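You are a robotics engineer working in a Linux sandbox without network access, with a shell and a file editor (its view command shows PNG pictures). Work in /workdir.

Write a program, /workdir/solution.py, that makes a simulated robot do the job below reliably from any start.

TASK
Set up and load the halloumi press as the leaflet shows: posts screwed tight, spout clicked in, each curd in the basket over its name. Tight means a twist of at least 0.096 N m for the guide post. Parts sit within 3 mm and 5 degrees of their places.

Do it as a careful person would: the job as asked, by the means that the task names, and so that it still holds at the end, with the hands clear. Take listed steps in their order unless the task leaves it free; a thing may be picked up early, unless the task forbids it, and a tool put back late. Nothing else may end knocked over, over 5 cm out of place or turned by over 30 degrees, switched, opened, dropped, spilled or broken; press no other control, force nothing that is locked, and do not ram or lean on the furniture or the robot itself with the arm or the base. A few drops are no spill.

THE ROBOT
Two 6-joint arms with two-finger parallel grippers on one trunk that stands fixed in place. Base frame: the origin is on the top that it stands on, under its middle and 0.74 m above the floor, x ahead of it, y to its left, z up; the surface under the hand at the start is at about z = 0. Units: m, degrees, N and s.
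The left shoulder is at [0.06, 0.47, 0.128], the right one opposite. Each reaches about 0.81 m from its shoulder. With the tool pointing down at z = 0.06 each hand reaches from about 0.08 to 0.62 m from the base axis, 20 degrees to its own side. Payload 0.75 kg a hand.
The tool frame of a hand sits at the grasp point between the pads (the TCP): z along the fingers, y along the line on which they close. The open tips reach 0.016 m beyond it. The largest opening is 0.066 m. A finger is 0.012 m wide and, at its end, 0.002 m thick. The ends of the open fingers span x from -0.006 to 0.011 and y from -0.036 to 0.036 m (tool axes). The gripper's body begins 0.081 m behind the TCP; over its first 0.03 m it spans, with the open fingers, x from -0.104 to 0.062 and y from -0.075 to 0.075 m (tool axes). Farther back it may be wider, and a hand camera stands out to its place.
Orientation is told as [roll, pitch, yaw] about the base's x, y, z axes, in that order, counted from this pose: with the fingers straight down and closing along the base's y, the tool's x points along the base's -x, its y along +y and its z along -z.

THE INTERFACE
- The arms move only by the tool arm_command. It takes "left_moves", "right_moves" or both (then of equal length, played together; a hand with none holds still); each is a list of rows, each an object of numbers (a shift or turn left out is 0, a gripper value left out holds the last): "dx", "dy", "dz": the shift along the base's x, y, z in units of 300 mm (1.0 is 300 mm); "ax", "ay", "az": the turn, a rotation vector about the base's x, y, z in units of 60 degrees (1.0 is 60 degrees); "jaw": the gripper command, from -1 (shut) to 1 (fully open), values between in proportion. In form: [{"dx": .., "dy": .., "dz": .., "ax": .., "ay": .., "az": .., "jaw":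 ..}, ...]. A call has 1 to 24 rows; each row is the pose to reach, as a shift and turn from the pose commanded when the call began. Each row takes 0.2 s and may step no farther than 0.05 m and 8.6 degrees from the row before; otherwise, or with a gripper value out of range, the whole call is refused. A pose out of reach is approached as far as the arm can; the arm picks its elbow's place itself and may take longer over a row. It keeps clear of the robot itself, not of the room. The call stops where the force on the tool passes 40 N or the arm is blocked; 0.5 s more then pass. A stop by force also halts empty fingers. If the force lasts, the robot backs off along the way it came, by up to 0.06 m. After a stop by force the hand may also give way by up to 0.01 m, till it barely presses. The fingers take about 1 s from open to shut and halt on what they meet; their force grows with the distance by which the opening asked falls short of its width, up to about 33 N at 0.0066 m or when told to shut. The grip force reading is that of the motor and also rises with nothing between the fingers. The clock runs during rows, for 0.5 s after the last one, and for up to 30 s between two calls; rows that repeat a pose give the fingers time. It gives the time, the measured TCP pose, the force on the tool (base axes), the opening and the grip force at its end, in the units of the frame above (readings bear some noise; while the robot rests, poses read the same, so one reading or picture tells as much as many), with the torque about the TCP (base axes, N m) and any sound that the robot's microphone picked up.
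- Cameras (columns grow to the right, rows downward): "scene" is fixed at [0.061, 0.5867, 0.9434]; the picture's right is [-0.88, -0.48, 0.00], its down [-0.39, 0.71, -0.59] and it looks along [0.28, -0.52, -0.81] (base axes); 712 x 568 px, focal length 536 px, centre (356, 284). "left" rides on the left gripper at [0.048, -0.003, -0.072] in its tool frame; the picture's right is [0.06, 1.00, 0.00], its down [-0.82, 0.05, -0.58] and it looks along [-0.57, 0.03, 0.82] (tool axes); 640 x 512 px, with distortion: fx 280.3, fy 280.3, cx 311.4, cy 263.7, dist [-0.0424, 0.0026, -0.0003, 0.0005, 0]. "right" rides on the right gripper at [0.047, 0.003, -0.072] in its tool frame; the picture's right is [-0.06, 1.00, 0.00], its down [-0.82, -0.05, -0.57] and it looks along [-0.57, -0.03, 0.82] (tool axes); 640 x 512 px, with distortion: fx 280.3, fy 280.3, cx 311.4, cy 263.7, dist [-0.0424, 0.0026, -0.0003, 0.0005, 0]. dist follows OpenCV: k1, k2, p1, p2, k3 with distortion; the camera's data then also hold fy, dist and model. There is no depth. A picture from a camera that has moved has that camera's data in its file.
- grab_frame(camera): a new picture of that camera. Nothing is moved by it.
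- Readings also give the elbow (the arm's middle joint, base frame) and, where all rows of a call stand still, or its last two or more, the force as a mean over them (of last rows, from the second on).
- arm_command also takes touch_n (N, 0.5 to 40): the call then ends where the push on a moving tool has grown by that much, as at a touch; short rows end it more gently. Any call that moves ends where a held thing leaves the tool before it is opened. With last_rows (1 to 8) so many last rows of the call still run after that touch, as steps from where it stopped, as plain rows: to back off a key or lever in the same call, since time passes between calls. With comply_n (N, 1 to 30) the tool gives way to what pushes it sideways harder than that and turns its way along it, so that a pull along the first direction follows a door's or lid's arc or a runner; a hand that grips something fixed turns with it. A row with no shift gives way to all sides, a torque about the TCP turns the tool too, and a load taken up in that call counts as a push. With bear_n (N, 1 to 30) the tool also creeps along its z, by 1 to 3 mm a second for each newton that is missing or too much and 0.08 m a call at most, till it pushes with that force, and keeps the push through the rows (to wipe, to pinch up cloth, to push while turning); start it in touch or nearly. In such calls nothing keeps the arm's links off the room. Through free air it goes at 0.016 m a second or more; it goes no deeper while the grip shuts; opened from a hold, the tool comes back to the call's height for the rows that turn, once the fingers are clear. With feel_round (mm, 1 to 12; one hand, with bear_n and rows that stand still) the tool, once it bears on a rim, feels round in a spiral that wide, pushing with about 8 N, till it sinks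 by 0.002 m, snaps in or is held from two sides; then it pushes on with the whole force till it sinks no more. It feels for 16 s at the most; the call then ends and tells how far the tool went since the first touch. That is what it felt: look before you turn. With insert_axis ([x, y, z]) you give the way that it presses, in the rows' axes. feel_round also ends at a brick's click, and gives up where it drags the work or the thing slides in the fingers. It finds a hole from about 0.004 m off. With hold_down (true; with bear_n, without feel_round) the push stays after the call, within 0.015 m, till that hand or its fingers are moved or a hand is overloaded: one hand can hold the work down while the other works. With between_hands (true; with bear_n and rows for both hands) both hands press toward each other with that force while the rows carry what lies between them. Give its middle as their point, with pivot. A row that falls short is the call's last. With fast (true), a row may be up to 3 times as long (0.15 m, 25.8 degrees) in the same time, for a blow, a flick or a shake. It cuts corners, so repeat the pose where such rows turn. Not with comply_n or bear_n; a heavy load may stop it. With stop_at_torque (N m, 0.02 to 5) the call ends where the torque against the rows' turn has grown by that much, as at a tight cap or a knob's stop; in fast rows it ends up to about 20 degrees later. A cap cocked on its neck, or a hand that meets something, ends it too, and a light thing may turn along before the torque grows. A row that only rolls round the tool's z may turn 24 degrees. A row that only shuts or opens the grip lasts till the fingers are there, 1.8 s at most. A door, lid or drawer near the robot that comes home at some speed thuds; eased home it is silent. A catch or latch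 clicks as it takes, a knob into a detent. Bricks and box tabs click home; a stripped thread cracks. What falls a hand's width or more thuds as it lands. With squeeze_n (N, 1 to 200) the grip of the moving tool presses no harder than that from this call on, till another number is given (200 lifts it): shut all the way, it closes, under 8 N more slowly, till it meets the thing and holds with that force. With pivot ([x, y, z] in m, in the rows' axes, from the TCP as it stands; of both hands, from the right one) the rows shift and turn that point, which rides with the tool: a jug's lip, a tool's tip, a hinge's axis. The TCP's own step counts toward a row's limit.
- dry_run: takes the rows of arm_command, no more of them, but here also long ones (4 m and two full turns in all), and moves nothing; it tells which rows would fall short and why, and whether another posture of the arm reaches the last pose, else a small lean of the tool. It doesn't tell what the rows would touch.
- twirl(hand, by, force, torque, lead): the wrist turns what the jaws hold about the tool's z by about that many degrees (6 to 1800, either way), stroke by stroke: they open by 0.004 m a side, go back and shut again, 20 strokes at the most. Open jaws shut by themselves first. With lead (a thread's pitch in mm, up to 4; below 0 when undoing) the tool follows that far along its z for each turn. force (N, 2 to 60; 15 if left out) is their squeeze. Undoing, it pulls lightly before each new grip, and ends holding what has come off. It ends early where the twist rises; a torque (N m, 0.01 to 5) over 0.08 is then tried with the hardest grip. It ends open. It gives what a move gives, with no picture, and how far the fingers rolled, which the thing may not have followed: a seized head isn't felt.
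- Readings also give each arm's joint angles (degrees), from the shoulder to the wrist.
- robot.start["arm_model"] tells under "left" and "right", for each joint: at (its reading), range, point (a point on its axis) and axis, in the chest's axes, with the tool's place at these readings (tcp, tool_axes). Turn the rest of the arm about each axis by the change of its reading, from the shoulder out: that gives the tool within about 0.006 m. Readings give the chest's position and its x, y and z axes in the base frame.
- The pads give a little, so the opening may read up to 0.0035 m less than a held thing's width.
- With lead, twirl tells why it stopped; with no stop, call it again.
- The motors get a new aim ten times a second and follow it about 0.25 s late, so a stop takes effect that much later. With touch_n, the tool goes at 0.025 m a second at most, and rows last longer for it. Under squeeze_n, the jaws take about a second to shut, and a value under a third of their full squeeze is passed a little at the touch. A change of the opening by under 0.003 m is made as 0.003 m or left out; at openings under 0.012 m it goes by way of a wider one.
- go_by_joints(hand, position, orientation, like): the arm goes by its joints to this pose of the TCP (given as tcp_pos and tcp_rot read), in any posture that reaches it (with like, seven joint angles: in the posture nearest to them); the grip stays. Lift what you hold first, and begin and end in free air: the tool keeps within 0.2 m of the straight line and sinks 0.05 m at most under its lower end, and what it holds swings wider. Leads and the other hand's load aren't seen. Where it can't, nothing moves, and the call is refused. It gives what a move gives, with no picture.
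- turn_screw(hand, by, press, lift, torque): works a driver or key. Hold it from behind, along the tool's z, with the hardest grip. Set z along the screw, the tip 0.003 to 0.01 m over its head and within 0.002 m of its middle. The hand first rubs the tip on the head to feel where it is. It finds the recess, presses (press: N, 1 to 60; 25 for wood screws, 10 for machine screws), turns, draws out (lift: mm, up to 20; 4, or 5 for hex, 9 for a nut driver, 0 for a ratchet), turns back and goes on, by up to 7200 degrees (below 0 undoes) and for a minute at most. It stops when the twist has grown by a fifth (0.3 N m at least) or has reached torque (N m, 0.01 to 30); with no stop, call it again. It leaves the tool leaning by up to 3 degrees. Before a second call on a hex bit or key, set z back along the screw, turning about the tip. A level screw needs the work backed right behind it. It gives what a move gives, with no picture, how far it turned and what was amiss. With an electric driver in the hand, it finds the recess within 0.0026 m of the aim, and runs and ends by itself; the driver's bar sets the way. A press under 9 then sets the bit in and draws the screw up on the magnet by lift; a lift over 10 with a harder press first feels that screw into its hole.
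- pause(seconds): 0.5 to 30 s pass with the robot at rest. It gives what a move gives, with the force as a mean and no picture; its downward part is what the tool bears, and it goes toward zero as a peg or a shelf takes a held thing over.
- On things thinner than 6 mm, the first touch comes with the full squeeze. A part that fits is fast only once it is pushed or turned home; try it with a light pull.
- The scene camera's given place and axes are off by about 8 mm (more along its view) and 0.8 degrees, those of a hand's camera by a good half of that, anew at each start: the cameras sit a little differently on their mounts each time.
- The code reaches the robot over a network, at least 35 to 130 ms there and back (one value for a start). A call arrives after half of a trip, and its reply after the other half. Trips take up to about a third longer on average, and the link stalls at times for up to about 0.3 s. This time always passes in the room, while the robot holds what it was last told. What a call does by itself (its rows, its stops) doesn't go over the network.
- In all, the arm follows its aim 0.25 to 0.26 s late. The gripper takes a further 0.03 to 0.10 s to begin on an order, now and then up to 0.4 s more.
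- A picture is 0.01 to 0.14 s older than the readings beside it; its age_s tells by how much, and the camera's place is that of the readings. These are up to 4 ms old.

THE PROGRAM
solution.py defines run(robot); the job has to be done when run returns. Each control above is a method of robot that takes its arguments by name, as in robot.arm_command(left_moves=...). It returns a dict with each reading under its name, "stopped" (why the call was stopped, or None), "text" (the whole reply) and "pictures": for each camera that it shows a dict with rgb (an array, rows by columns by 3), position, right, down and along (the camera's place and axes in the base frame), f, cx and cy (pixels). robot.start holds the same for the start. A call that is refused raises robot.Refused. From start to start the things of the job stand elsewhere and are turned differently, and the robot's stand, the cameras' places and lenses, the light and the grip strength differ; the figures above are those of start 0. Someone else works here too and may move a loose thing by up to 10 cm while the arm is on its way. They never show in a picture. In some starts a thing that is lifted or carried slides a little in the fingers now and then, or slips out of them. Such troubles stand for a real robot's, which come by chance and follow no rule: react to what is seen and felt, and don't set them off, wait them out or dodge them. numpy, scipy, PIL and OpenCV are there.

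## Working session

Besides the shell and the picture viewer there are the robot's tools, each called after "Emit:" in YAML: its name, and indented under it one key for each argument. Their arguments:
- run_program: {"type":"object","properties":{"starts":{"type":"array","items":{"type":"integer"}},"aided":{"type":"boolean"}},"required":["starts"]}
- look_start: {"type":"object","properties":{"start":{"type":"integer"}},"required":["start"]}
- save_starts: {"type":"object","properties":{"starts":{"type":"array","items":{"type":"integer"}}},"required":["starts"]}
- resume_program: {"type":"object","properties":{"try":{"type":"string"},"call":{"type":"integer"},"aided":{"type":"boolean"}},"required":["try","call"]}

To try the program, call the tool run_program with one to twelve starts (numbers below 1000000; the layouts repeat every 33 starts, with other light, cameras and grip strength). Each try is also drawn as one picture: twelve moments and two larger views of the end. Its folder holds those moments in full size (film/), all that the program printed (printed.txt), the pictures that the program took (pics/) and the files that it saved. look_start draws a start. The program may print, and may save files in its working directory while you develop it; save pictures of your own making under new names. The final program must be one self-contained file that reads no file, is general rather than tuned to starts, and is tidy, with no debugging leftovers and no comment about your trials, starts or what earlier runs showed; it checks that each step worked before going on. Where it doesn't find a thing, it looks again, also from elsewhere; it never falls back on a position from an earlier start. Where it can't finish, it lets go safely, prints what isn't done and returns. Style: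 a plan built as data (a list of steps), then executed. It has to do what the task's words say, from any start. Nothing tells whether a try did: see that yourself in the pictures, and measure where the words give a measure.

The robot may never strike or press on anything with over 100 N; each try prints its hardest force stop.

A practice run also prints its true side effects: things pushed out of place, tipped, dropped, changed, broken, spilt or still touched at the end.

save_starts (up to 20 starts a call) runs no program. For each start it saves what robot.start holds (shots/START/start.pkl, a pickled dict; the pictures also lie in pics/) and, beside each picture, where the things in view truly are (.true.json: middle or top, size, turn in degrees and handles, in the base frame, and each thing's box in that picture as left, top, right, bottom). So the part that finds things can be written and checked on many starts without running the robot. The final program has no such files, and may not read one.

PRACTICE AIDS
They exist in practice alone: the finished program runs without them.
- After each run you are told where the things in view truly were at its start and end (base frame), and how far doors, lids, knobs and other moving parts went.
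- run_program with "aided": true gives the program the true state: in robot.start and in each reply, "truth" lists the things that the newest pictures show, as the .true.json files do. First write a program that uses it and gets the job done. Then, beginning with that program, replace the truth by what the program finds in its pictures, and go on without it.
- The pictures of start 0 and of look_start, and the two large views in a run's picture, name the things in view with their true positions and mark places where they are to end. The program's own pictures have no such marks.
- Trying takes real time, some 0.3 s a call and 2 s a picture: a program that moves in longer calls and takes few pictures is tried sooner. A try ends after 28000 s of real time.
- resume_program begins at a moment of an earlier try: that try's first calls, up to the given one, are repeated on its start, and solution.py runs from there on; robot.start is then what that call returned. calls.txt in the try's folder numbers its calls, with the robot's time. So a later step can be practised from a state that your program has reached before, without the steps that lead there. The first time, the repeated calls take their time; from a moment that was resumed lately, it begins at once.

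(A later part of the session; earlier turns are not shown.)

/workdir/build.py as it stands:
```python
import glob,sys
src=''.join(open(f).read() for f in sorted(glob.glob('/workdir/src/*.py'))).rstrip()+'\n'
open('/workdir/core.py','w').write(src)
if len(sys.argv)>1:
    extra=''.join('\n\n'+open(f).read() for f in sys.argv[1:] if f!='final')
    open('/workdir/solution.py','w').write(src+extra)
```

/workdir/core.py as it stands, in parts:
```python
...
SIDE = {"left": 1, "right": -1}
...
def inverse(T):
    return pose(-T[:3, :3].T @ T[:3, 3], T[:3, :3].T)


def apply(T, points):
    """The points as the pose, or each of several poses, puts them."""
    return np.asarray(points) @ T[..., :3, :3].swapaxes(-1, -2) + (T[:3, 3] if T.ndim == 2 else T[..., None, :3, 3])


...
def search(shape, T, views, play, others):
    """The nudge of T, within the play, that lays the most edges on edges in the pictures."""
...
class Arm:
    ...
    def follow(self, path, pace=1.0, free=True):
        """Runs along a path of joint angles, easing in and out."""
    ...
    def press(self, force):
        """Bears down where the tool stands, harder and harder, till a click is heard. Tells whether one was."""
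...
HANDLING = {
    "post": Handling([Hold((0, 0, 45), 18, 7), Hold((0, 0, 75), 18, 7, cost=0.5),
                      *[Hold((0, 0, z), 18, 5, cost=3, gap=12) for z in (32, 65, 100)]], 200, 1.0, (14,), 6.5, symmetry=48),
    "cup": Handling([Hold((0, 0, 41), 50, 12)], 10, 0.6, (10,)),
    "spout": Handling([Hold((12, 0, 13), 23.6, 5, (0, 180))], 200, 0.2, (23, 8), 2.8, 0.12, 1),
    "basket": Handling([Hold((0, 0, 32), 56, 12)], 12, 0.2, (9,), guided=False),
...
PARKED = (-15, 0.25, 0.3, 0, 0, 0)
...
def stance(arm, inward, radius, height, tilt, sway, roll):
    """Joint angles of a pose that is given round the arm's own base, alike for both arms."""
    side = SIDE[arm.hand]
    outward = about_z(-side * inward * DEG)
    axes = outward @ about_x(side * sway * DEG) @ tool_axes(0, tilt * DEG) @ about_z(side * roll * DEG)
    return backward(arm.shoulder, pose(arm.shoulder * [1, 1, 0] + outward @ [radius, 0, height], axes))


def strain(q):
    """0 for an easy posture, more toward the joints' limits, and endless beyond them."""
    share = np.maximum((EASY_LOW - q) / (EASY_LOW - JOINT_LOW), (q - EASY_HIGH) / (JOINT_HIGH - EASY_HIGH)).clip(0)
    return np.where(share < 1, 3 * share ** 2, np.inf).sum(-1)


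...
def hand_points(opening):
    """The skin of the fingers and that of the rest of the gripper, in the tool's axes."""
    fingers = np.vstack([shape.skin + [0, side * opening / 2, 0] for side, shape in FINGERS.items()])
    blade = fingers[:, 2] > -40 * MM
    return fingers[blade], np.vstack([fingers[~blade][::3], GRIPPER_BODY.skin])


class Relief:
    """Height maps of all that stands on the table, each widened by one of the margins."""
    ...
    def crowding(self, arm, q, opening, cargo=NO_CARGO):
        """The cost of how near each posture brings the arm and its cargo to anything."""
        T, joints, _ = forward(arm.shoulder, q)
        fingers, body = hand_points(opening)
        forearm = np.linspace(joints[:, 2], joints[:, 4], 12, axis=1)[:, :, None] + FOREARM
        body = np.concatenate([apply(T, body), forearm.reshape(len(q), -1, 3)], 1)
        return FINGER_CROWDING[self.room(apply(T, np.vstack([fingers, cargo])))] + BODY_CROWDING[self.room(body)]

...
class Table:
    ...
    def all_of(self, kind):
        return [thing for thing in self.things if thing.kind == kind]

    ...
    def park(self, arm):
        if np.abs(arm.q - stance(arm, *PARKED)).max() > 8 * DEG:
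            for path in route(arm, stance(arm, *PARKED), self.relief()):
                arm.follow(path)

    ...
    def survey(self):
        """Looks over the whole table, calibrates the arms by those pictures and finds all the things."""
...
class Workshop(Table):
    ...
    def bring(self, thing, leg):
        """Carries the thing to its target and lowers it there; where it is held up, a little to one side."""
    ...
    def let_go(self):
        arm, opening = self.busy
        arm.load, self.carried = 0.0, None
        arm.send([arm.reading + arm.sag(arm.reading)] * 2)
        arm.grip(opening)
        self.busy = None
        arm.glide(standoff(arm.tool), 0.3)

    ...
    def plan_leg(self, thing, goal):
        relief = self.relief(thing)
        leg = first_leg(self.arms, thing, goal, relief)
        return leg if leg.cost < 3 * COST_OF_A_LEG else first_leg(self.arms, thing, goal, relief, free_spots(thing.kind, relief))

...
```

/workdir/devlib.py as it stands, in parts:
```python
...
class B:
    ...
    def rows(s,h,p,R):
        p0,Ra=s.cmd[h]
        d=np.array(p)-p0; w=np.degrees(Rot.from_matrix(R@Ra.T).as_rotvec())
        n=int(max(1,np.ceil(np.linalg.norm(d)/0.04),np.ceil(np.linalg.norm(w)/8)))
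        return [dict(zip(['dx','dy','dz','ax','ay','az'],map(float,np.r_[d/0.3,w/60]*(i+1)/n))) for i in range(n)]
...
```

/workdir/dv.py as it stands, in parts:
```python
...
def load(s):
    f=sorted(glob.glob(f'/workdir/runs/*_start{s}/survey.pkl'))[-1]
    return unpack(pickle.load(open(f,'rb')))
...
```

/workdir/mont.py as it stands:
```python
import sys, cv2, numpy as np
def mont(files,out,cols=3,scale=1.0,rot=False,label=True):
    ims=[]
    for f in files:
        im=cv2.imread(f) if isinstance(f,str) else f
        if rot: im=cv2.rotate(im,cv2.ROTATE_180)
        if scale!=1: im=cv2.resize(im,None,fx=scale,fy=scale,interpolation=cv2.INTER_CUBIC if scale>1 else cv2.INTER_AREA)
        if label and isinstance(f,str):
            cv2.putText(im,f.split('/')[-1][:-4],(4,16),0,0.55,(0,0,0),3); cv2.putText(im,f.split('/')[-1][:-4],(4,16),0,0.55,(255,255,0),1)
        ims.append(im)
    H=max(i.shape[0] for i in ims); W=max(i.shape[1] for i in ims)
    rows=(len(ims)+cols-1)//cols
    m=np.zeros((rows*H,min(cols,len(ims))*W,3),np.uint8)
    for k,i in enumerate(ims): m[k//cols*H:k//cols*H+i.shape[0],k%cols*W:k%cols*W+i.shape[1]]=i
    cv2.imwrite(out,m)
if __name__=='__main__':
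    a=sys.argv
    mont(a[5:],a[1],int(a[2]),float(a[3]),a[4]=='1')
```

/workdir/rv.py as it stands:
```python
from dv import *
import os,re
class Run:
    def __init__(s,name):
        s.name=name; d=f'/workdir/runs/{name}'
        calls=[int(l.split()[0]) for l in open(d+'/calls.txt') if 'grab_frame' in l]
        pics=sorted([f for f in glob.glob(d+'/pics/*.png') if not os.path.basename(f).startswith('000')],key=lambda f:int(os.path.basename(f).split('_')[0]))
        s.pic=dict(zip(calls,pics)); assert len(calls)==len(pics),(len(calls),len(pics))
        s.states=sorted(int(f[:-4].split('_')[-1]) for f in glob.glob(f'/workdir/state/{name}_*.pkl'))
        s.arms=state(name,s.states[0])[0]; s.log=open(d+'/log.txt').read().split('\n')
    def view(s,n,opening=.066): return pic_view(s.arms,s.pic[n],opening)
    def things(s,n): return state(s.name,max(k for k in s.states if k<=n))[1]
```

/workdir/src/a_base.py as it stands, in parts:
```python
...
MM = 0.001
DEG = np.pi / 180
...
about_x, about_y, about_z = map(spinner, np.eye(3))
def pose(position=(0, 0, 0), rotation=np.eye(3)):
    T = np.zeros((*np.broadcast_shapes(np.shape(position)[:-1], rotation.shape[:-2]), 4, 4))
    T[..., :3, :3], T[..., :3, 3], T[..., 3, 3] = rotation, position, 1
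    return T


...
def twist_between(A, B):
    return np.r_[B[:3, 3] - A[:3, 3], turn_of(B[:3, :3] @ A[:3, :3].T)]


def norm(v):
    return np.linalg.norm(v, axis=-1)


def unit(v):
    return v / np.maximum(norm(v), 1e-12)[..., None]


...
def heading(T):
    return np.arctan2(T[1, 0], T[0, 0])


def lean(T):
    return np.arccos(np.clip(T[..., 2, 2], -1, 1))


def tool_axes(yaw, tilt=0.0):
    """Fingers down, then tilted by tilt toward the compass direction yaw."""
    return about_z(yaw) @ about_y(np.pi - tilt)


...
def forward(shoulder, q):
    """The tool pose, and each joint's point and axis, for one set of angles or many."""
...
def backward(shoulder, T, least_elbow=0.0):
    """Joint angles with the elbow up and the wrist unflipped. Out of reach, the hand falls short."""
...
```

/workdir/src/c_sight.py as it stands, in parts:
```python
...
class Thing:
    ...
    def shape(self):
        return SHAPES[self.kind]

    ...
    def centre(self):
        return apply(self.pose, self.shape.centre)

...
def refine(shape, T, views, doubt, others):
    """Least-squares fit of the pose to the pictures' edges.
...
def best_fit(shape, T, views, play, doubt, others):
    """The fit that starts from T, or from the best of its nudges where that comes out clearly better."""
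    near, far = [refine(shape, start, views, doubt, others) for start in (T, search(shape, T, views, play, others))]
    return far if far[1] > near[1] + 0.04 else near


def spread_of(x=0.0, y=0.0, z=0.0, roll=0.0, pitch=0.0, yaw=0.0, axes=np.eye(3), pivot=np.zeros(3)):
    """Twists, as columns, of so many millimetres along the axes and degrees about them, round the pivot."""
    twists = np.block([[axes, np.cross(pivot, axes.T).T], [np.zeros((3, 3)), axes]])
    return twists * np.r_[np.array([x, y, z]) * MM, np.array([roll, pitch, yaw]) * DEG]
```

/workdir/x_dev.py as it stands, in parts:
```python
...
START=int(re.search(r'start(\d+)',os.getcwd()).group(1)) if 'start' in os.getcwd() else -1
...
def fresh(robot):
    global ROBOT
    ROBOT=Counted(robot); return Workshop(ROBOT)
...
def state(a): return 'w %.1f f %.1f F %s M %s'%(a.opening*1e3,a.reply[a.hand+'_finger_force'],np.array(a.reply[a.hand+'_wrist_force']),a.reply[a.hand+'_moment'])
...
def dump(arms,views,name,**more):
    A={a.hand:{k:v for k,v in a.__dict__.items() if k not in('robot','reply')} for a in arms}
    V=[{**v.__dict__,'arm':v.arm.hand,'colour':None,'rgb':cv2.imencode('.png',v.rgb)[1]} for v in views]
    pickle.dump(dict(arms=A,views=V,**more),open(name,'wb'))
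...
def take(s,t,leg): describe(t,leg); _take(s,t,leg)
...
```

View /tmp/m.jpg

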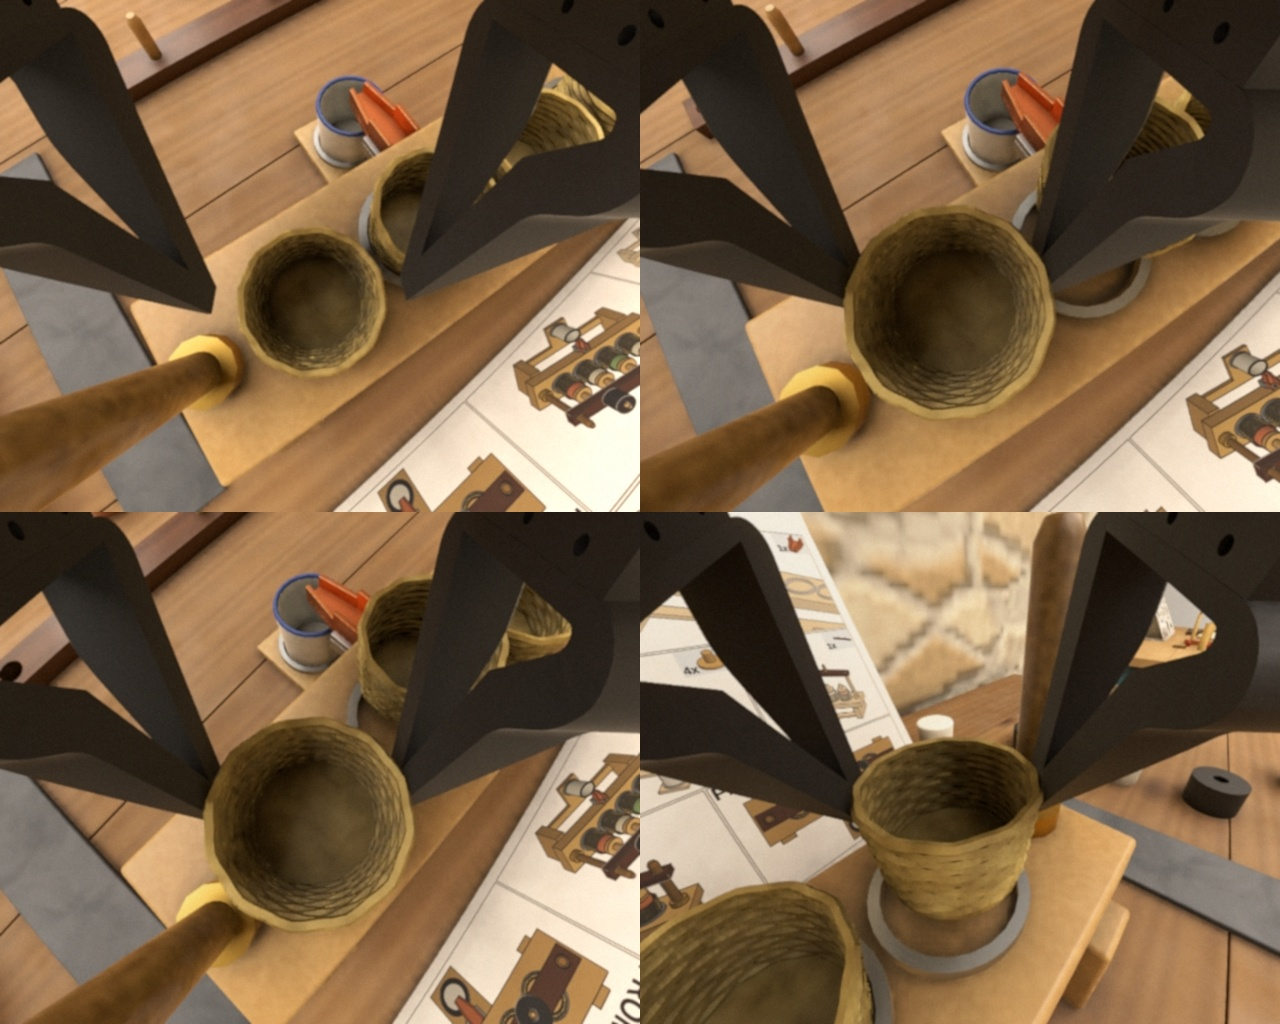

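```bash
cd /workdir
cat > x_probe.py <<'E'
def run(robot):
    shop=fresh(robot)
    if START==0:
        rng=np.random.default_rng(1); out=[]
        for a in shop.arms: a.follow(np.linspace(a.q,stance(a,*PARKED)))
        while len(out)<500:
            a=shop.arms[len(out)%2]
            r,az,z,yaw,tilt,roll=rng.uniform([.1,-100,.01,-180,0,-180],[.28,100,.12,180,80,180])
            if rng.random()<.7: roll=rng.choice([0,180])
            T=pose(a.shoulder*[1,1,0]+[r*np.cos(az*DEG),r*np.sin(az*DEG),z],tool_axes(yaw*DEG,tilt*DEG)@about_z(roll*DEG))
            q=backward(a.shoulder,T)
            if not np.isfinite(strain(q)): continue
            start=forward(a.shoulder,a.command)[0]; rows=[]
            for qq in np.linspace(a.command,q,13)[1:]:
                tw=twist_between(start,forward(a.shoulder,qq)[0])/np.repeat([0.3,60*DEG],3)
                rows.append(dict(zip(("dx","dy","dz","ax","ay","az"),tw.tolist())))
            try: r=robot.dry_run(**{a.hand+'_moves':rows})
            except robot.Refused as e: print('refused',e); continue
            out.append((a.hand,np.array(a.command),q,r['text']))
            if len(out)<4: print(r.keys(),r['text'][:400])
        pickle.dump(out,open('probe.pkl','wb')); return
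    shop.survey()
    t=min(shop.all_of('curd'),key=lambda t:abs(norm(t.centre[:2]-[.06,-.47])-.3))
    leg=shop.plan_leg(t,t.pose); print(t.flavour,t.centre,leg.arm.hand)
    HANDLING['curd'].squeeze={1:200,3:9,5:4}[START]
    shop.take(t,leg); print(state(leg.arm)); shop.bring(t,leg)
    if START==5:
        leg.arm.press(15); print(state(leg.arm))
    shop.let_go(); shop.park(leg.arm)
E
python3 build.py x_dev.py x_probe.py
```

```text
(no output)
```

Emit:
run_program:
  starts: [0,1,3,5]

```text
start 0: the program ran to its end; ended at 75 s after 503 calls; force stops 0; side effects: none; picture: runs/029_start0/film.png
truly, at the start (base frame, m): draining board middle [0.38, -0.047, 0.048], turned -90.0 degrees; whey cup middle [0.281, -0.529, 0.023], turned 87.0 degrees; rush basket middle [0.28, 0.264, 0.018], turned 64.0 degrees; plain curd middle [0.272, -0.384, 0.022], turned 71.0 degrees; curd follower middle [0.547, 0.263, 0.015], turned 32.0 degrees; rush basket middle [0.165, 0.239, 0.018], turned 116.0 degrees; mint curd middle [0.156, -0.302, 0.022], turned -140.0 degrees; curd follower middle [0.433, 0.327, 0.015], turned -145.0 degrees; rush basket middle [0.187, 0.356, 0.018], turned -160.0 degrees; plain curd middle [0.711, -0.398, 0.022], turned -105.0 degrees; curd follower middle [0.644, 0.276, 0.015], turned -104.0 degrees; rush basket middle [0.43, 0.202, 0.018], turned 147.0 degrees; chilli curd middle [0.462, -0.403, 0.022], turned -178.0 degrees; curd follower middle [0.567, 0.356, 0.015], turned -12.0 degrees; press beam middle [0.238, -0.02, 0.028], turned -92.0 degrees; press weight middle [0.46, -0.502, 0.015], turned 145.0 degrees
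truly, at the end (base frame, m): draining board middle [0.38, -0.047, 0.048], turned -90.0 degrees; whey cup middle [0.281, -0.529, 0.023], turned 87.0 degrees; rush basket middle [0.28, 0.264, 0.018], turned 64.0 degrees; plain curd middle [0.272, -0.384, 0.022], turned 71.0 degrees; curd follower middle [0.547, 0.263, 0.015], turned 32.0 degrees; rush basket middle [0.165, 0.239, 0.018], turned 116.0 degrees; mint curd middle [0.156, -0.302, 0.022], turned -140.0 degrees; curd follower middle [0.433, 0.327, 0.015], turned -145.0 degrees; rush basket middle [0.187, 0.356, 0.018], turned -160.0 degrees; plain curd middle [0.711, -0.398, 0.022], turned -105.0 degrees; curd follower middle [0.644, 0.276, 0.015], turned -104.0 degrees; rush basket middle [0.43, 0.202, 0.018], turned 147.0 degrees; chilli curd middle [0.462, -0.403, 0.022], turned -178.0 degrees; curd follower middle [0.567, 0.356, 0.015], turned -12.0 degrees; press beam middle [0.238, -0.02, 0.028], turned -92.0 degrees; press weight middle [0.46, -0.502, 0.015], turned 145.0 degrees
dict_keys(['stopped', 'text', 'every row is in reach', 'pictures']) every row is in reach
dict_keys(['stopped', 'text', 'right hand would fall short', 'pictures']) right hand would fall short: row 12 (row 12: the arm would meet the robot's body; short by 0.01 m and 141.0 degrees; another posture of the arm reaches the last pose)
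dict_keys(['stopped', 'text', 'left hand would fall short', 'pictures']) left hand would fall short: row 11, 12 (row 11: the arm would meet the robot's body; short by 0.015 m and 2.0 degrees; no clear posture reaches the last pose from here)

start 1: the program ran to its end; ended at 222 s after 92 calls; force stops 0; side effects: none; picture: runs/029_start1/film.png
truly, at the start (base frame, m): draining board middle [0.437, 0.057, 0.048], turned -87.0 degrees; whey cup middle [0.283, -0.1, 0.023], turned -99.0 degrees; rush basket middle [0.342, 0.306, 0.018], turned -139.0 degrees; plain curd middle [0.278, -0.189, 0.028], turned 23.0 degrees; curd follower middle [0.273, 0.394, 0.015], turned 154.0 degrees; rush basket middle [0.556, 0.487, 0.018], turned 112.0 degrees; mint curd middle [0.109, -0.135, 0.022], turned -20.0 degrees; curd follower middle [0.191, 0.302, 0.015], turned 118.0 degrees; rush basket middle [0.459, 0.32, 0.018], turned 70.0 degrees; plain curd middle [0.551, -0.199, 0.028], turned -87.0 degrees; curd follower middle [0.247, 0.496, 0.015], turned 71.0 degrees; rush basket middle [0.54, 0.295, 0.018], turned -90.0 degrees; chilli curd middle [0.713, -0.363, 0.022], turned -91.0 degrees; curd follower middle [0.663, 0.345, 0.015], turned 114.0 degrees; press beam middle [0.196, 0.036, 0.028], turned -93.0 degrees; press weight middle [0.274, -0.437, 0.015], turned 158.0 degrees
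truly, at the end (base frame, m): draining board middle [0.437, 0.057, 0.048], turned -87.0 degrees; whey cup middle [0.283, -0.1, 0.023], turned -99.0 degrees; rush basket middle [0.342, 0.306, 0.018], turned -139.0 degrees; plain curd middle [0.278, -0.189, 0.028], turned 23.0 degrees; curd follower middle [0.273, 0.394, 0.015], turned 154.0 degrees; rush basket middle [0.556, 0.487, 0.018], turned 112.0 degrees; mint curd middle [0.108, -0.135, 0.022], turned -20.0 degrees; curd follower middle [0.191, 0.302, 0.015], turned 118.0 degrees; rush basket middle [0.459, 0.32, 0.018], turned 70.0 degrees; plain curd middle [0.551, -0.199, 0.028], turned -87.0 degrees; curd follower middle [0.247, 0.496, 0.015], turned 71.0 degrees; rush basket middle [0.54, 0.295, 0.018], turned -90.0 degrees; chilli curd middle [0.713, -0.363, 0.022], turned -91.0 degrees; curd follower middle [0.663, 0.345, 0.015], turned 114.0 degrees; press beam middle [0.196, 0.036, 0.028], turned -93.0 degrees; press weight middle [0.274, -0.437, 0.015], turned 158.0 degrees
mint [ 0.1 -0.1  0. ] right
w 46.0 f 32.8 F [-0.5 -2.7 -2.2] M [0.04, -0.05, 0.0]

start 3: the program crashed; ended at 176 s after 70 calls; force stops 0; side effects: hp curd3 is still touched; picture: runs/029_start3/film.png
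truly, at the start (base frame, m): draining board middle [0.428, -0.093, 0.048], turned -91.0 degrees; whey cup middle [0.241, -0.146, 0.023], turned -80.0 degrees; rush basket middle [0.225, 0.245, 0.018], turned 82.0 degrees; plain curd middle [0.539, -0.564, 0.022], turned -144.0 degrees; curd follower middle [0.531, 0.339, 0.015], turned -159.0 degrees; rush basket middle [0.341, 0.203, 0.018], turned 14.0 degrees; mint curd middle [0.421, -0.589, 0.022], turned 5.0 degrees; curd follower middle [0.432, 0.159, 0.015], turned -76.0 degrees; rush basket middle [0.676, 0.175, 0.018], turned -175.0 degrees; curd follower middle [0.32, 0.307, 0.015], turned -59.0 degrees; rush basket middle [0.547, 0.189, 0.018], turned 53.0 degrees; chilli curd middle [0.403, -0.427, 0.022], turned -103.0 degrees; curd follower middle [0.428, 0.289, 0.015], turned -112.0 degrees; press beam middle [0.142, -0.011, 0.028], turned 92.0 degrees; press weight middle [0.379, -0.519, 0.015], turned 9.0 degrees; press weight middle [0.225, -0.423, 0.015], turned 74.0 degrees
truly, at the end (base frame, m): draining board middle [0.428, -0.093, 0.048], turned -91.0 degrees; whey cup middle [0.241, -0.146, 0.023], turned -80.0 degrees; rush basket middle [0.225, 0.245, 0.018], turned 82.0 degrees; plain curd middle [0.539, -0.564, 0.022], turned -144.0 degrees; curd follower middle [0.531, 0.339, 0.015], turned -159.0 degrees; rush basket middle [0.341, 0.203, 0.018], turned 14.0 degrees; mint curd middle [0.421, -0.589, 0.022], turned 5.0 degrees; curd follower middle [0.432, 0.159, 0.015], turned -76.0 degrees; rush basket middle [0.676, 0.175, 0.018], turned -175.0 degrees; plain curd middle [0.149, -0.239, 0.022], turned 71.0 degrees; curd follower middle [0.32, 0.307, 0.015], turned -59.0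 degrees; rush basket middle [0.547, 0.189, 0.018], turned 53.0 degrees; chilli curd middle [0.401, -0.427, 0.068], turned -103.0 degrees; curd follower middle [0.428, 0.289, 0.015], turned -112.0 degrees; press beam middle [0.142, -0.011, 0.028], turned 92.0 degrees; press weight middle [0.379, -0.519, 0.015], turned 9.0 degrees
chilli [ 0.4 -0.4  0. ] right
w 47.0 f 7.9 F [ 1.1 -1.1 -0.3] M [0.02, 0.05, -0.09]
Traceback (most recent call last):
  File "solution.py", line 1889, in run
    shop.take(t,leg); print(state(leg.arm)); shop.bring(t,leg)
                                             ~~~~~~~~~~^^^^^^^
  File "solution.py", line 1564, in bring
    if not any(self.descend(thing, leg, self.aim(thing, leg) @ pose(aside), gates, way) for aside in DODGES):
           ~~~^^^^^^^^^^^^^^^^^^^^^^^^^^^^^^^^^^^^^^^^^^^^^^^^^^^^^^^^^^^^^^^^^^^^^^^^^^^^^^^^^^^^^^^^^^^^^^
  File "solution.py", line 1564, in <genexpr>
    if not any(self.descend(thing, leg, self.aim(thing, leg) @ pose(aside), gates, way) for aside in DODGES):
                                        ~~~~~~~~^^^^^^^^^^^^
  File "solution.py", line 1539, in aim
    return self.board_shift([view]) @ leg.target if leg.final else leg.target
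           ~~~~~~~~~~~~~~~~^^^^^^^^
  File "solution.py", line 1430, in board_shift
    raise Trouble("the board isn't where it was")
<run_path>.Trouble: the board isn't where it was

start 5: the program ran to its end; ended at 204 s after 85 calls; force stops 0; side effects: none; picture: runs/029_start5/film.png
truly, at the start (base frame, m): draining board middle [0.402, 0.007, 0.048], turned -94.0 degrees; whey cup middle [0.248, -0.1, 0.023], turned -86.0 degrees; rush basket middle [0.244, 0.339, 0.018], turned 30.0 degrees; plain curd middle [0.251, -0.311, 0.022], turned -151.0 degrees; curd follower middle [0.237, 0.236, 0.015], turned 161.0 degrees; rush basket middle [0.347, 0.252, 0.018], turned -163.0 degrees; mint curd middle [0.083, -0.139, 0.022], turned -101.0 degrees; curd follower middle [0.079, 0.103, 0.015], turned -148.0 degrees; rush basket middle [0.323, 0.451, 0.018], turned 163.0 degrees; plain curd middle [0.586, -0.39, 0.022], turned 21.0 degrees; curd follower middle [0.248, 0.075, 0.015], turned -94.0 degrees; rush basket middle [0.438, 0.332, 0.018], turned 33.0 degrees; chilli curd middle [0.345, -0.353, 0.022], turned 47.0 degrees; curd follower middle [0.631, 0.31, 0.015], turned 70.0 degrees; press beam middle [0.17, 0.0, 0.028], turned -90.0 degrees; press weight middle [0.253, -0.404, 0.015], turned -173.0 degrees
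truly, at the end (base frame, m): draining board middle [0.402, 0.007, 0.048], turned -94.0 degrees; whey cup middle [0.248, -0.1, 0.023], turned -86.0 degrees; rush basket middle [0.244, 0.339, 0.018], turned 30.0 degrees; plain curd middle [0.251, -0.311, 0.022], turned -151.0 degrees; curd follower middle [0.237, 0.236, 0.015], turned 161.0 degrees; rush basket middle [0.347, 0.252, 0.018], turned -163.0 degrees; mint curd middle [0.083, -0.139, 0.022], turned -101.0 degrees; curd follower middle [0.079, 0.103, 0.015], turned -148.0 degrees; rush basket middle [0.323, 0.451, 0.018], turned 163.0 degrees; plain curd middle [0.586, -0.39, 0.022], turned 21.0 degrees; curd follower middle [0.248, 0.075, 0.015], turned -94.0 degrees; rush basket middle [0.438, 0.332, 0.018], turned 33.0 degrees; chilli curd middle [0.346, -0.353, 0.022], turned 47.0 degrees; press beam middle [0.17, 0.0, 0.028], turned -90.0 degrees; press weight middle [0.253, -0.404, 0.015], turned -173.0 degrees; press weight middle [0.4, -0.514, 0.015], turned 148.0 degrees
chilli [ 0.3 -0.4  0. ] right
w 47.4 f 6.3 F [ 0.4  0.1 -1.3] M [-0.06, 0.04, -0.03]
w 47.4 f 5.8 F [-2. -1.  6.] M [0.0, 0.0, 0.03]
```

```bash
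cd /workdir && cat > t_probe.py <<'E'
from core import *
import pickle,re,collections
np.set_printoptions(precision=1,suppress=True,linewidth=200)
D=pickle.load(open('runs/029_start0/probe.pkl','rb'))
print(collections.Counter(re.sub(r'[0-9., ]+',' ',t)[:110].replace('left','').replace('right','') for *_,t in D).most_common(12))
class A: pass
rel=Relief([])
rows=[]
for hand,q0,q,t in D:
    a=A(); a.shoulder=np.array([.06,.47*SIDE[hand],.128])
    m=re.search(r'short: row (\d+)',t); first=int(m.group(1)) if m else 13
    if m and 'body' not in t: continue
    qs=np.linspace(q0,q,13)
    for k in range(max(first-1,1),min(first,12)+1):
        if k==12 or k>=first-1:
            T,J,_=forward(a.shoulder,qs[k]); f,b=hand_points(.066)
            P=apply(T,np.vstack([f,b]))-a.shoulder*[1,1,0]
            rows.append((k==first,T,J,P,rel.crowding(a,qs[k][None],.066)[0],qs[k],a.shoulder))
bad=np.array([r[0] for r in rows]); print(len(rows),bad.sum())
cr=np.array([r[4] for r in rows])
print('bad with finite crowding',np.sort(cr[bad&np.isfinite(cr)])); print('good',np.histogram(cr[~bad].clip(0,9),[0,.01,.5,1.5,5,10])[0])
pickle.dump(rows,open('/tmp/rows.pkl','wb'))
for r in rows:
    if r[0] and np.isfinite(r[4]):
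        P=r[3]*1e3; rad=norm(P[:,:2]); i=np.argmin(rad+np.maximum(P[:,2]-170,0)); low=P[P[:,2]<40]
        print(r[5]/DEG,'crowd %.1f'%r[4],'nearest r %.0f z %.0f'%(rad[i],P[i,2]),'tool pt',apply(inverse(r[1]),r[3][i]+r[6]*[1,1,0])*1e3,'lowest',P[:,2].min().round(),'r low',norm(low[:,:2]).min().round() if len(low) else '')
E
python3 t_probe.py | cut -c1-220 | head -70
```

```text
[('every row is in reach', 341), (" hand would fall short: row (row : the arm would meet the robot's body; short by m and degrees; no clear p", 70), (" hand would fall short: row (row : the arm would meet the robot's bod
579 119
bad with finite crowding [0.  0.  0.  0.1 0.1 0.1 0.3 0.3 0.3 0.3 0.3 0.3 0.3 0.3 0.3 0.3 0.3 0.4 0.4 0.4 0.4 0.4 0.4 0.4 0.6 0.8 1.1 1.2 1.2 1.3 1.3 1.3 1.3 1.3 1.3 1.3 1.3 1.3 1.5 2.  4.  4.  4.1 4.1 4.1 4.1 4.1 4.3 4.
 4.8]
good [242  66  25  23 104]
[  4.7 -34.  159.  -14.9  44.1 -32.3] crowd 1.3 nearest r 83 z 113 tool pt [ 26.   76.  -92.5] lowest 20.0 r low 125.0
[-66.3 -26.3 163.8  47.3  36.6 -98.4] crowd 1.3 nearest r 83 z 171 tool pt [  26.4   39.1 -179.4] lowest 11.0 r low 151.0
[  -2.7    5.   141.    31.5   87.  -160. ] crowd 0.3 nearest r 96 z 112 tool pt [-24.  75. -42.] lowest 51.0 r low 
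[   4.8    1.2  150.6   47.3   71.8 -146.8] crowd 0.3 nearest r 100 z 64 tool pt [ 26.   75.  -51.8] lowest 28.0 r low 153.0
[ 92.4  11.8 134.8 -12.5  90.8  98.8] crowd 0.4 nearest r 93 z 72 tool pt [  5.5 -35.   17.5] lowest 13.0 r low 133.0
[ 21.4 -13.5 157.1 -50.4  51.1 130.4] crowd 0.3 nearest r 95 z 97 tool pt [  26.   -76.  -100.2] lowest 15.0 r low 143.0
[ 82.1  -4.6 148.6 -30.1  62.6 -31.3] crowd 0.6 nearest r 95 z 82 tool pt [ 26.   75.  -51.7] lowest 11.0 r low 114.0
[ -51.7   11.7  142.    33.6   84.  -163.9] crowd 0.3 nearest r 94 z 89 tool pt [-24.  75. -42.] lowest 24.0 r low 115.0
[  5.7 -13.9 141.1 -13.8  84.2 147.7] crowd 1.3 nearest r 85 z 145 tool pt [-28. -75. -42.] lowest 65.0 r low 
[  74.7  -17.4  141.1  -13.3   88.6 -103.3] crowd 4.1 nearest r 81 z 170 tool pt [-30.   61.  -43.7] lowest 68.0 r low 
[-18.8 -10.  141.7 -21.1  80.5 121.2] crowd 0.4 nearest r 94 z 129 tool pt [  8. -75. -42.] lowest 48.0 r low 
[ 30.4 -12.9 156.3  41.4  52.4  47.4] crowd 0.4 nearest r 90 z 102 tool pt [ -18.  -76. -104.] lowest 11.0 r low 131.0
[-46.5 -26.  150.6 -16.2  63.  -57.4] crowd 4.1 nearest r 79 z 118 tool pt [ 26.   75.  -51.8] lowest 46.0 r low 
[ 47.5 -23.4 148.2 -20.   67.1 -38.1] crowd 1.3 nearest r 84 z 121 tool pt [ 26.   75.  -51.7] lowest 52.0 r low 
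[ 43.1  -1.5 139.1 -22.1  88.5  -8.8] crowd 0.0 nearest r 103 z 77 tool pt [ 8.2 45.   3.1] lowest 47.0 r low 
[-47.  -21.9 160.2 -41.3  33.  -91.6] crowd 0.4 nearest r 94 z 85 tool pt [-108.    25.  -119.5] lowest 11.0 r low 166.0
[-54.9  14.2 137.1  33.2  86.5 124.4] crowd 4.8 nearest r 115 z 128 tool pt [-108.   -14.3  -81. ] lowest 3.0 r low 157.0
[106.6   3.  142.2 -12.7  70.9 -12. ] crowd 2.0 nearest r 107 z 14 tool pt [ 7.4 38.3 12.9] lowest 7.0 r low 107.0
[-11.5   1.5 149.4  36.6  74.9  15.6] crowd 4.1 nearest r 78 z 87 tool pt [ 26.  -75.  -47.8] lowest 6.0 r low 99.0
[   2.2  -18.6  146.5   12.8   64.8 -117.7] crowd 0.3 nearest r 92 z 111 tool pt [-24.  75. -42.] lowest 33.0 r low 192.0
[-17.8  -0.8 143.1 -28.5  86.8 -12.6] crowd 0.4 nearest r 90 z 117 tool pt [ 26.   75.  -51.8] lowest 33.0 r low 210.0
[ 31.1  -4.3 139.9 -10.8  81.9 -10.1] crowd 0.0 nearest r 104 z 55 tool pt [ 7.4 38.3 12.9] lowest 48.0 r low 
[ 92.8  -0.9 154.6 -47.8  76.6 149.5] crowd 4.1 nearest r 78 z 79 tool pt [ 26.  -75.  -63.5] lowest 40.0 r low 
[ 89.6 -13.9 147.2 -22.1  74.7 -36.7] crowd 4.3 nearest r 76 z 124 tool pt [ 26.   75.  -51.8] lowest 46.0 r low 
[ 39.9 -31.4 158.6 -31.8  47.7 144.1] crowd 4.0 nearest r 76 z 127 tool pt [ -26.  -76. -104.] lowest 23.0 r low 135.0
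[ 61.1  -2.2 143.6 -16.3  81.1  46.4] crowd 0.8 nearest r 108 z 129 tool pt [ 60.2  -9.  -70. ] lowest 22.0 r low 109.0
[-16.2  -3.6 138.3 -20.9  91.8 -15.7] crowd 0.1 nearest r 98 z 94 tool pt [ 8.2 45.   3. ] lowest 60.0 r low 
[  -6.4   -4.8  148.6   33.4   73.6 -143.5] crowd 1.3 nearest r 85 z 94 tool pt [ -8.  75. -42.] lowest 30.0 r low 122.0
[-10.3 -11.8 142.2 -12.8  79.3 149.1] crowd 0.3 nearest r 89 z 128 tool pt [-28. -75. -42.] lowest 48.0 r low 
[-72.1 -26.3 154.8   0.3  51.4 -78.4] crowd 4.3 nearest r 76 z 129 tool pt [ 26.   76.  -92.5] lowest 19.0 r low 108.0
[ 30.9   7.7 144.7  55.2  77.1 105.8] crowd 0.3 nearest r 104 z 108 tool pt [-108.   -25.   -91.5] lowest 10.0 r low 192.0
[-15.2 -28.5 146.2  19.3  86.4 -27.9] crowd 1.2 nearest r 76 z 178 tool pt [ 60.2  -9.  -70. ] lowest 79.0 r low 
[ -41.4  -23.2  150.7    4.7   58.4 -137.7] crowd 1.3 nearest r 88 z 99 tool pt [-30.   75.  -47.8] lowest 28.0 r low 126.0
[-39.3 -24.1 155.  -13.3  49.8  92.7] crowd 1.5 nearest r 81 z 129 tool pt [  26.   -76.  -100.2] lowest 14.0 r low 111.0
[ 23.8 -18.9 150.5  32.7  65.8  43.3] crowd 0.3 nearest r 91 z 157 tool pt [  26.   -76.  -100.2] lowest 47.0 r low 
[ -24.8  -21.8  144.1   -2.9   81.1 -158.9] crowd 0.3 nearest r 52 z 202 tool pt [-108.    21.4  -81. ] lowest 61.0 r low 
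[-11.5 -16.7 153.9  17.3  49.   57.7] crowd 1.1 nearest r 89 z 115 tool pt [ 26.  -76.  -92.5] lowest 3.0 r low 106.0
[-95.4 -12.4 153.1  46.7  41.6  67.7] crowd 0.1 nearest r 124 z 106 tool pt [ -26.  -76. -104.] lowest 15.0 r low 186.0
[ 35.2 -20.9 157.   53.8  57.5  77.7] crowd 0.3 nearest r 92 z 83 tool pt [-108.   -25.  -105.5] lowest 47.0 r low 
[-52.2 -30.  149.    4.4  77.7 -33.3] crowd 4.1 nearest r 78 z 161 tool pt [ 64.  -0. -70.] lowest 58.0 r low 
[ -7.6  -7.1 138.8 -23.3  89.  144.1] crowd 0.3 nearest r 92 z 154 tool pt [-28. -75. -42.] lowest 74.0 r low 
[ 67.5  -2.  140.2 -14.2  79.  -12.4] crowd 0.0 nearest r 108 z 45 tool pt [ 7.4 38.3 13. ] lowest 38.0 r low 112.0
[ 69.7 -34.3 156.5   0.5  53.  -30.8] crowd 1.3 nearest r 88 z 127 tool pt [ 64.    9.  -81.5] lowest 32.0 r low 130.0
[ 16.4 -23.2 151.  -24.9  64.5 -81.3] crowd 4.0 nearest r 80 z 109 tool pt [-30.   75.  -47.9] lowest 40.0 r low 
[  7.2 -17.4 146.9 -22.5  69.1 139.2] crowd 1.2 nearest r 86 z 113 tool pt [-28. -75. -42.] lowest 45.0 r low 
[-45.2 -14.4 148.7 -24.6  65.1 131.6] crowd 0.4 nearest r 90 z 99 tool pt [-20. -75. -42.] lowest 27.0 r low 122.0
[-13.3 -20.4 147.1 -22.6  76.2 -21.6] crowd 1.3 nearest r 80 z 126 tool pt [ 26.   75.  -51.8] lowest 60.0 r low 
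[ -46.8  -17.   149.9   10.8   52.8 -128.2] crowd 0.4 nearest r 96 z 84 tool pt [-30.   75.  -47.8] lowest 13.0 r low 131.0
[-69.1   4.6 136.   -5.7  85.2 102.2] crowd 0.1 nearest r 95 z 62 tool pt [  5.5 -35.   17.5] lowest 15.0 r low 144.0
[-78.7 -12.2 145.6  26.8  77.7  15.8] crowd 1.3 nearest r 88 z 112 tool pt [ 26.  -75.  -47.9] lowest 53.0 r low 
```

```bash
cd /workdir && cat > t_probe2.py <<'E'
from core import *
import pickle
rows=pickle.load(open('/tmp/rows.pkl','rb'))
bad=np.array([r[0] for r in rows])
for R,H in itertools.product((70,90,100,105,110,115,120,130),(150,170,190)):
    m=[]
    for r in rows:
        P=r[3]*1e3; m.append(np.hypot((norm(P[:,:2])-R).clip(0),(P[:,2]-H).clip(0)).min())
    m=np.array(m); print(R,H,'bad missed',(bad&(m>5)).sum(),'good refused',(~bad&(m<=5)).sum(),'of',(~bad).sum())
E
python3 t_probe2.py | awk 'NR%3==2'; cat t_kin.py; cat dv.py | head -50
```

```text
70 170 bad missed 68 good refused 39 of 460
90 170 bad missed 27 good refused 101 of 460
100 170 bad missed 8 good refused 131 of 460
105 170 bad missed 5 good refused 154 of 460
110 170 bad missed 3 good refused 186 of 460
115 170 bad missed 2 good refused 209 of 460
120 170 bad missed 1 good refused 224 of 460
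130 170 bad missed 1 good refused 254 of 460
# offline kinematic dry run of the whole plan: perfect moves, perfect sight
from dv import *
import sys, traceback
class R: pass
def send(a,c,**o):
    c=np.array(c); a.calls[0]+=1
    assert len(c)<=23,len(c)
    a.command=c[-1]; a.reply={'stopped':None,'text':'snap',a.hand+'_moment':[0,0,0.3*(a.jaw==0)]}
def drive(a,t,free=True,relax=True):
    send(a,list(t)+[t[-1]]*4*relax); a.reading=t[-1]-a.offsets
    if not within_limits(t,5.5*DEG): LOG.append('LIMIT %s'%np.round(t[np.argmax(strain(t))]/DEG))
def grip(a,o,s=200): a.jaw=min(o,WIDEST); a.opening=a.jaw if o>0 else .017
Arm.send,Arm.drive,Arm.grip,Arm.look=send,drive,grip,lambda a:types.SimpleNamespace(stand_at=lambda T:0,tool=np.eye(4))
Table.refit=lambda s,t,v,*a,**k:True
Table.board_shift=lambda s,*a,**k:np.eye(4)
Workshop.fit_in_hand=lambda *a:True
Workshop.close_on=lambda s,a,t,w:(a.grip(0),setattr(a,'opening',w))
_take=Workshop.take
def take(s,t,leg):
    LOG.append('%s%d/%d(%.0f)'%(leg.arm.hand[0].upper(),lean(-t.pose@leg.grasp.tool)/DEG+.5,lean(-leg.target@leg.grasp.tool)/DEG+.5,leg.cost)+('' if leg.final else '>[%.2f %.2f]>'%tuple(leg.target[:2,3]))); _take(s,t,leg)
Workshop.take=take
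_bs=best_stroke
def bs(*a):
    arm,S=_bs(*a); LOG.append('screw%s%d/%d'%(arm.hand[0].upper(),lean(-S[0])/DEG+.5,5*len(S)-5)); return arm,S
core.best_stroke=bs
K={'plain curd':'plain','mint curd':'mint','chilli curd':'chilli'}
def setup(st):
    A,V=load(st); del V
    s=Workshop.__new__(Workshop); s.arms=list(A.values()); s.parts={}; s.carried=s.busy=None
    s.names=dict(zip(RING_Y,('plain','mint','plain','chilli'))); calls=[0]
    for a in s.arms: a.calls=calls; a.friction=FRICTION; a.load=0; a.jaw=a.opening=WIDEST; a.reading=stance(a,*PARKED)-a.offsets
    s.things=[Thing(k,T) for k,T in pickle.load(open(f'v/things{st}.pkl','rb'))]
    TR=[t for t in truth(st) if t['name'] in K]; left=['plain','plain','mint','chilli']
    for t in s.all_of('curd'):
        for x in TR:
            if norm(np.array(x['centre'])[:2]-t.centre[:2])<.02 and not t.flavour: t.flavour=K[x['name']]; left.remove(t.flavour)
    for t in s.all_of('curd'):
        if not t.flavour: t.flavour=left.pop()
    return s
if __name__=='__main__':
  for st in map(int,sys.argv[1:]):
    SHOP=s=setup(st); t0=time.time(); out=[]; LOG=[]
    for step in PLAN:
        LOG.clear()
        try: s.fit(step,.002)
        except Trouble as e:
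            LOG.append('FAIL<%s @%s>'%(e,'/'.join(f.name for f in traceback.extract_tb(e.__traceback__)[2:5])))
            t=s.carried[0] if s.carried else s.parts.get(step) or s.choose(step)
            t.pose=step.place(s.board); t.placed=True; s.carried=s.busy=None
            for a in s.arms: a.reading=stance(a,*PARKED)-a.offsets; a.jaw=a.opening=WIDEST
        txt=step.kind[:4]+':'+''.join(LOG)
        if 'FAIL' in txt or 'LIMIT' in txt or step.kind in('post','beam','spout') or any('(%d)'%c in txt for c in range(13,99)): out.append(txt)
    print(st,'%.0fs'%(time.time()-t0),s.arms[0].calls,*out,flush=True)
import pickle, types, json, glob, time
from core import *
import core
np.set_printoptions(precision=2,suppress=True,linewidth=170)
def unpack(D):
    arms={}
    for h,d in D['arms'].items():
        a=Arm.__new__(Arm); a.__dict__.update(d); arms[h]=a
    views=[]
    for d in D['views']:
        v=View.__new__(View); v.__dict__.update(d); v.arm=arms[d['arm']]; v.rgb=cv2.imdecode(d['rgb'],1)
        v.colour=cv2.GaussianBlur(v.rgb.astype(np.float32),(0,0),0.6)@OPPONENT.T; v.locate(); views.append(v)
    return arms,views
def load(s):
    f=sorted(glob.glob(f'/workdir/runs/*_start{s}/survey.pkl'))[-1]
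    return unpack(pickle.load(open(f,'rb')))
def truth(s):
    out={}
    for f in glob.glob(f'/workdir/shots/{s%33}/pics/*.true.json'):
        d=json.load(open(f))
        for t in (d if isinstance(d,list) else d.get('things',d)):
            p=t['centre']; out[(t['name'],tuple(np.round(p,2)))]=t
    return list(out.values())
def overlay(v,items,scale=3,half=None,others=(),flip=True,centre=None):
    P=[v.project(apply(T,s.points[v.outline(s,T,others)])) for s,T in items]
    A=np.vstack(P) if sum(map(len,P)) else np.array([[320,256.]])
    if half is None: x0,y0,w,h=0,0,640,512
    else:
        c=(A.min(0)+A.max(0))/2 if centre is None else centre; x0=int(np.clip(c[0]-half,0,640-2*half)); y0=int(np.clip(c[1]-half,0,512-2*half)); w=h=2*half
    im=cv2.resize(v.rgb[y0:y0+h,x0:x0+w,::-1],None,fx=scale,fy=scale,interpolation=cv2.INTER_CUBIC)
    for p in P:
        for u in (p-[x0,y0]+.5)*scale-.5: cv2.circle(im,(int(round(u[0]*8)),int(round(u[1]*8))),7 if scale>1.4 else 3,(255,255,0),-1,cv2.LINE_AA,3)
    return cv2.rotate(im,cv2.ROTATE_180) if flip else im
from mont import mont
def state(run,n):
    d=pickle.load(open(f'/workdir/state/{run}_{n}.pkl','rb')); arms=[]
    for s in d['arms']:
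        a=Arm.__new__(Arm); a.__dict__.update(s); arms.append(a)
    return arms,[Thing(**t) for t in d['things']]
def pic_view(arms,f,opening=0.066):
    j=json.load(open(f.replace('.png','.json'))); a=arms[0 if 'left' in f.split('/')[-1] else 1]
    j['rgb']=np.ascontiguousarray(cv2.imread(f)[:,:,::-1]); a.opening=opening
    return View(a,j,camera_pose(j))
```

```bash
cd /workdir && cat > t_scale.py <<'E'
# depth bias of each model: the same thing fitted alone in the far and the near picture
from rv import *
import sys,collections
out=collections.defaultdict(list)
for name in sys.argv[1:]:
    R=Run(name); L=R.log
    for i,l in enumerate(L):
        m=re.match(r'\[(\d+)\] (\w+) (\w*) \[(.*?)\] (left|right) tilt',l)
        if not m: continue
        kind=m[2]; c=np.array(m[4].split(),float)*MM
        S=[int(x[1]) for x in (re.match(r'\[(\d+)\]     sight %s found (0.[6-9]|1)'%kind,k) for k in L[i:i+7]) if x]
        if len(S)<2 or c[2]>.04: continue
        th=R.things(S[0]); cand=[t for t in th if t.kind==kind]; t=min(cand,key=lambda t:norm(t.centre-c))
        if norm(t.centre-c)>.004: continue
        others=[o for o in th if o is not t and not o.lost]
        op=min((HANDLING[kind].holds[0].width+22)*MM,.066)
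        V=[R.view(n,op) for n in S[:2]]; T=t.pose; C=[]
        fr=dict(axes=about_z(heading(T)),pivot=T[:3,:3]@t.shape.centre)
        T,f=best_fit(t.shape,T,V[:1],spread_of(5,5,3,0,0,4*t.turns,**fr),spread_of(5,5,5,0,0,2*t.turns,**fr),others)
        for v in V:
            for _ in range(2): T,f=refine(t.shape,T,[v],spread_of(5,5,5,0,0,2*t.turns,**fr),others)
            C.append(apply(T,t.shape.centre))
        d=[norm(c-v.eye) for c,v in zip(C,V)]; u=unit(C[1]-V[1].eye)
        # error e = s*(C-eye):  C2-C1 = s*(eye1-eye2)
        b=V[0].eye-V[1].eye
        out[kind].append((-(C[0]-C[1])@u/(b@u)*100, d[1]*1e3, lean(-V[1].tool)/DEG))
for k,v in out.items():
    v=np.array(v); print(k,len(v),'too far by %% median %.2f mean %.2f sd %.2f'%(np.median(v[:,0]),v[:,0].mean(),v[:,0].std()),'dist %.0f'%v[:,1].mean(),np.sort(v[:,0]).round(1))
E
time python3 t_scale.py 028_start{0,1,2,3,5,21} 2>&1 | cut -c1-250
```

```text
post 14 too far by % median 0.42 mean 0.07 sd 1.86 dist 114 [-4.1 -2.6 -1.1 -1.  -1.  -0.5  0.3  0.6  0.9  1.2  1.4  1.5  2.5  2.9]
cup 6 too far by % median 0.20 mean 0.05 sd 0.79 dist 128 [-1.2 -0.6 -0.1  0.5  0.7  1.1]
spout 6 too far by % median -0.36 mean -0.72 sd 1.38 dist 114 [-3.4 -1.3 -0.6 -0.1  0.2  0.9]
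basket 23 too far by % median -0.47 mean -1.09 sd 1.60 dist 115 [-5.1 -3.8 -3.6 -3.5 -2.5 -2.2 -1.7 -1.2 -1.1 -0.6 -0.5 -0.5 -0.5 -0.4 -0.2 -0.2 -0.2 -0.2  0.1  0.2  0.8  0.8  1. ]
curd 21 too far by % median -0.74 mean -0.73 sd 0.68 dist 127 [-1.9 -1.8 -1.6 -1.5 -1.4 -1.1 -1.  -1.  -0.9 -0.9 -0.7 -0.7 -0.7 -0.6 -0.3 -0.1 -0.1  0.   0.1  0.2  0.6]
follower 19 too far by % median 0.61 mean 0.51 sd 0.85 dist 112 [-1.5 -0.6 -0.2 -0.1 -0.1 -0.   0.1  0.1  0.6  0.6  0.6  0.8  0.8  1.1  1.1  1.2  1.6  1.9  2. ]
beam 5 too far by % median -0.95 mean -1.23 sd 0.75 dist 139 [-2.7 -1.1 -0.9 -0.8 -0.6]
weight 9 too far by % median 0.92 mean 1.01 sd 0.78 dist 112 [0.2 0.2 0.3 0.8 0.9 1.  1.4 1.5 2.8]
real	0m15.402s
user	0m26.361s
sys	0m0.347s
```

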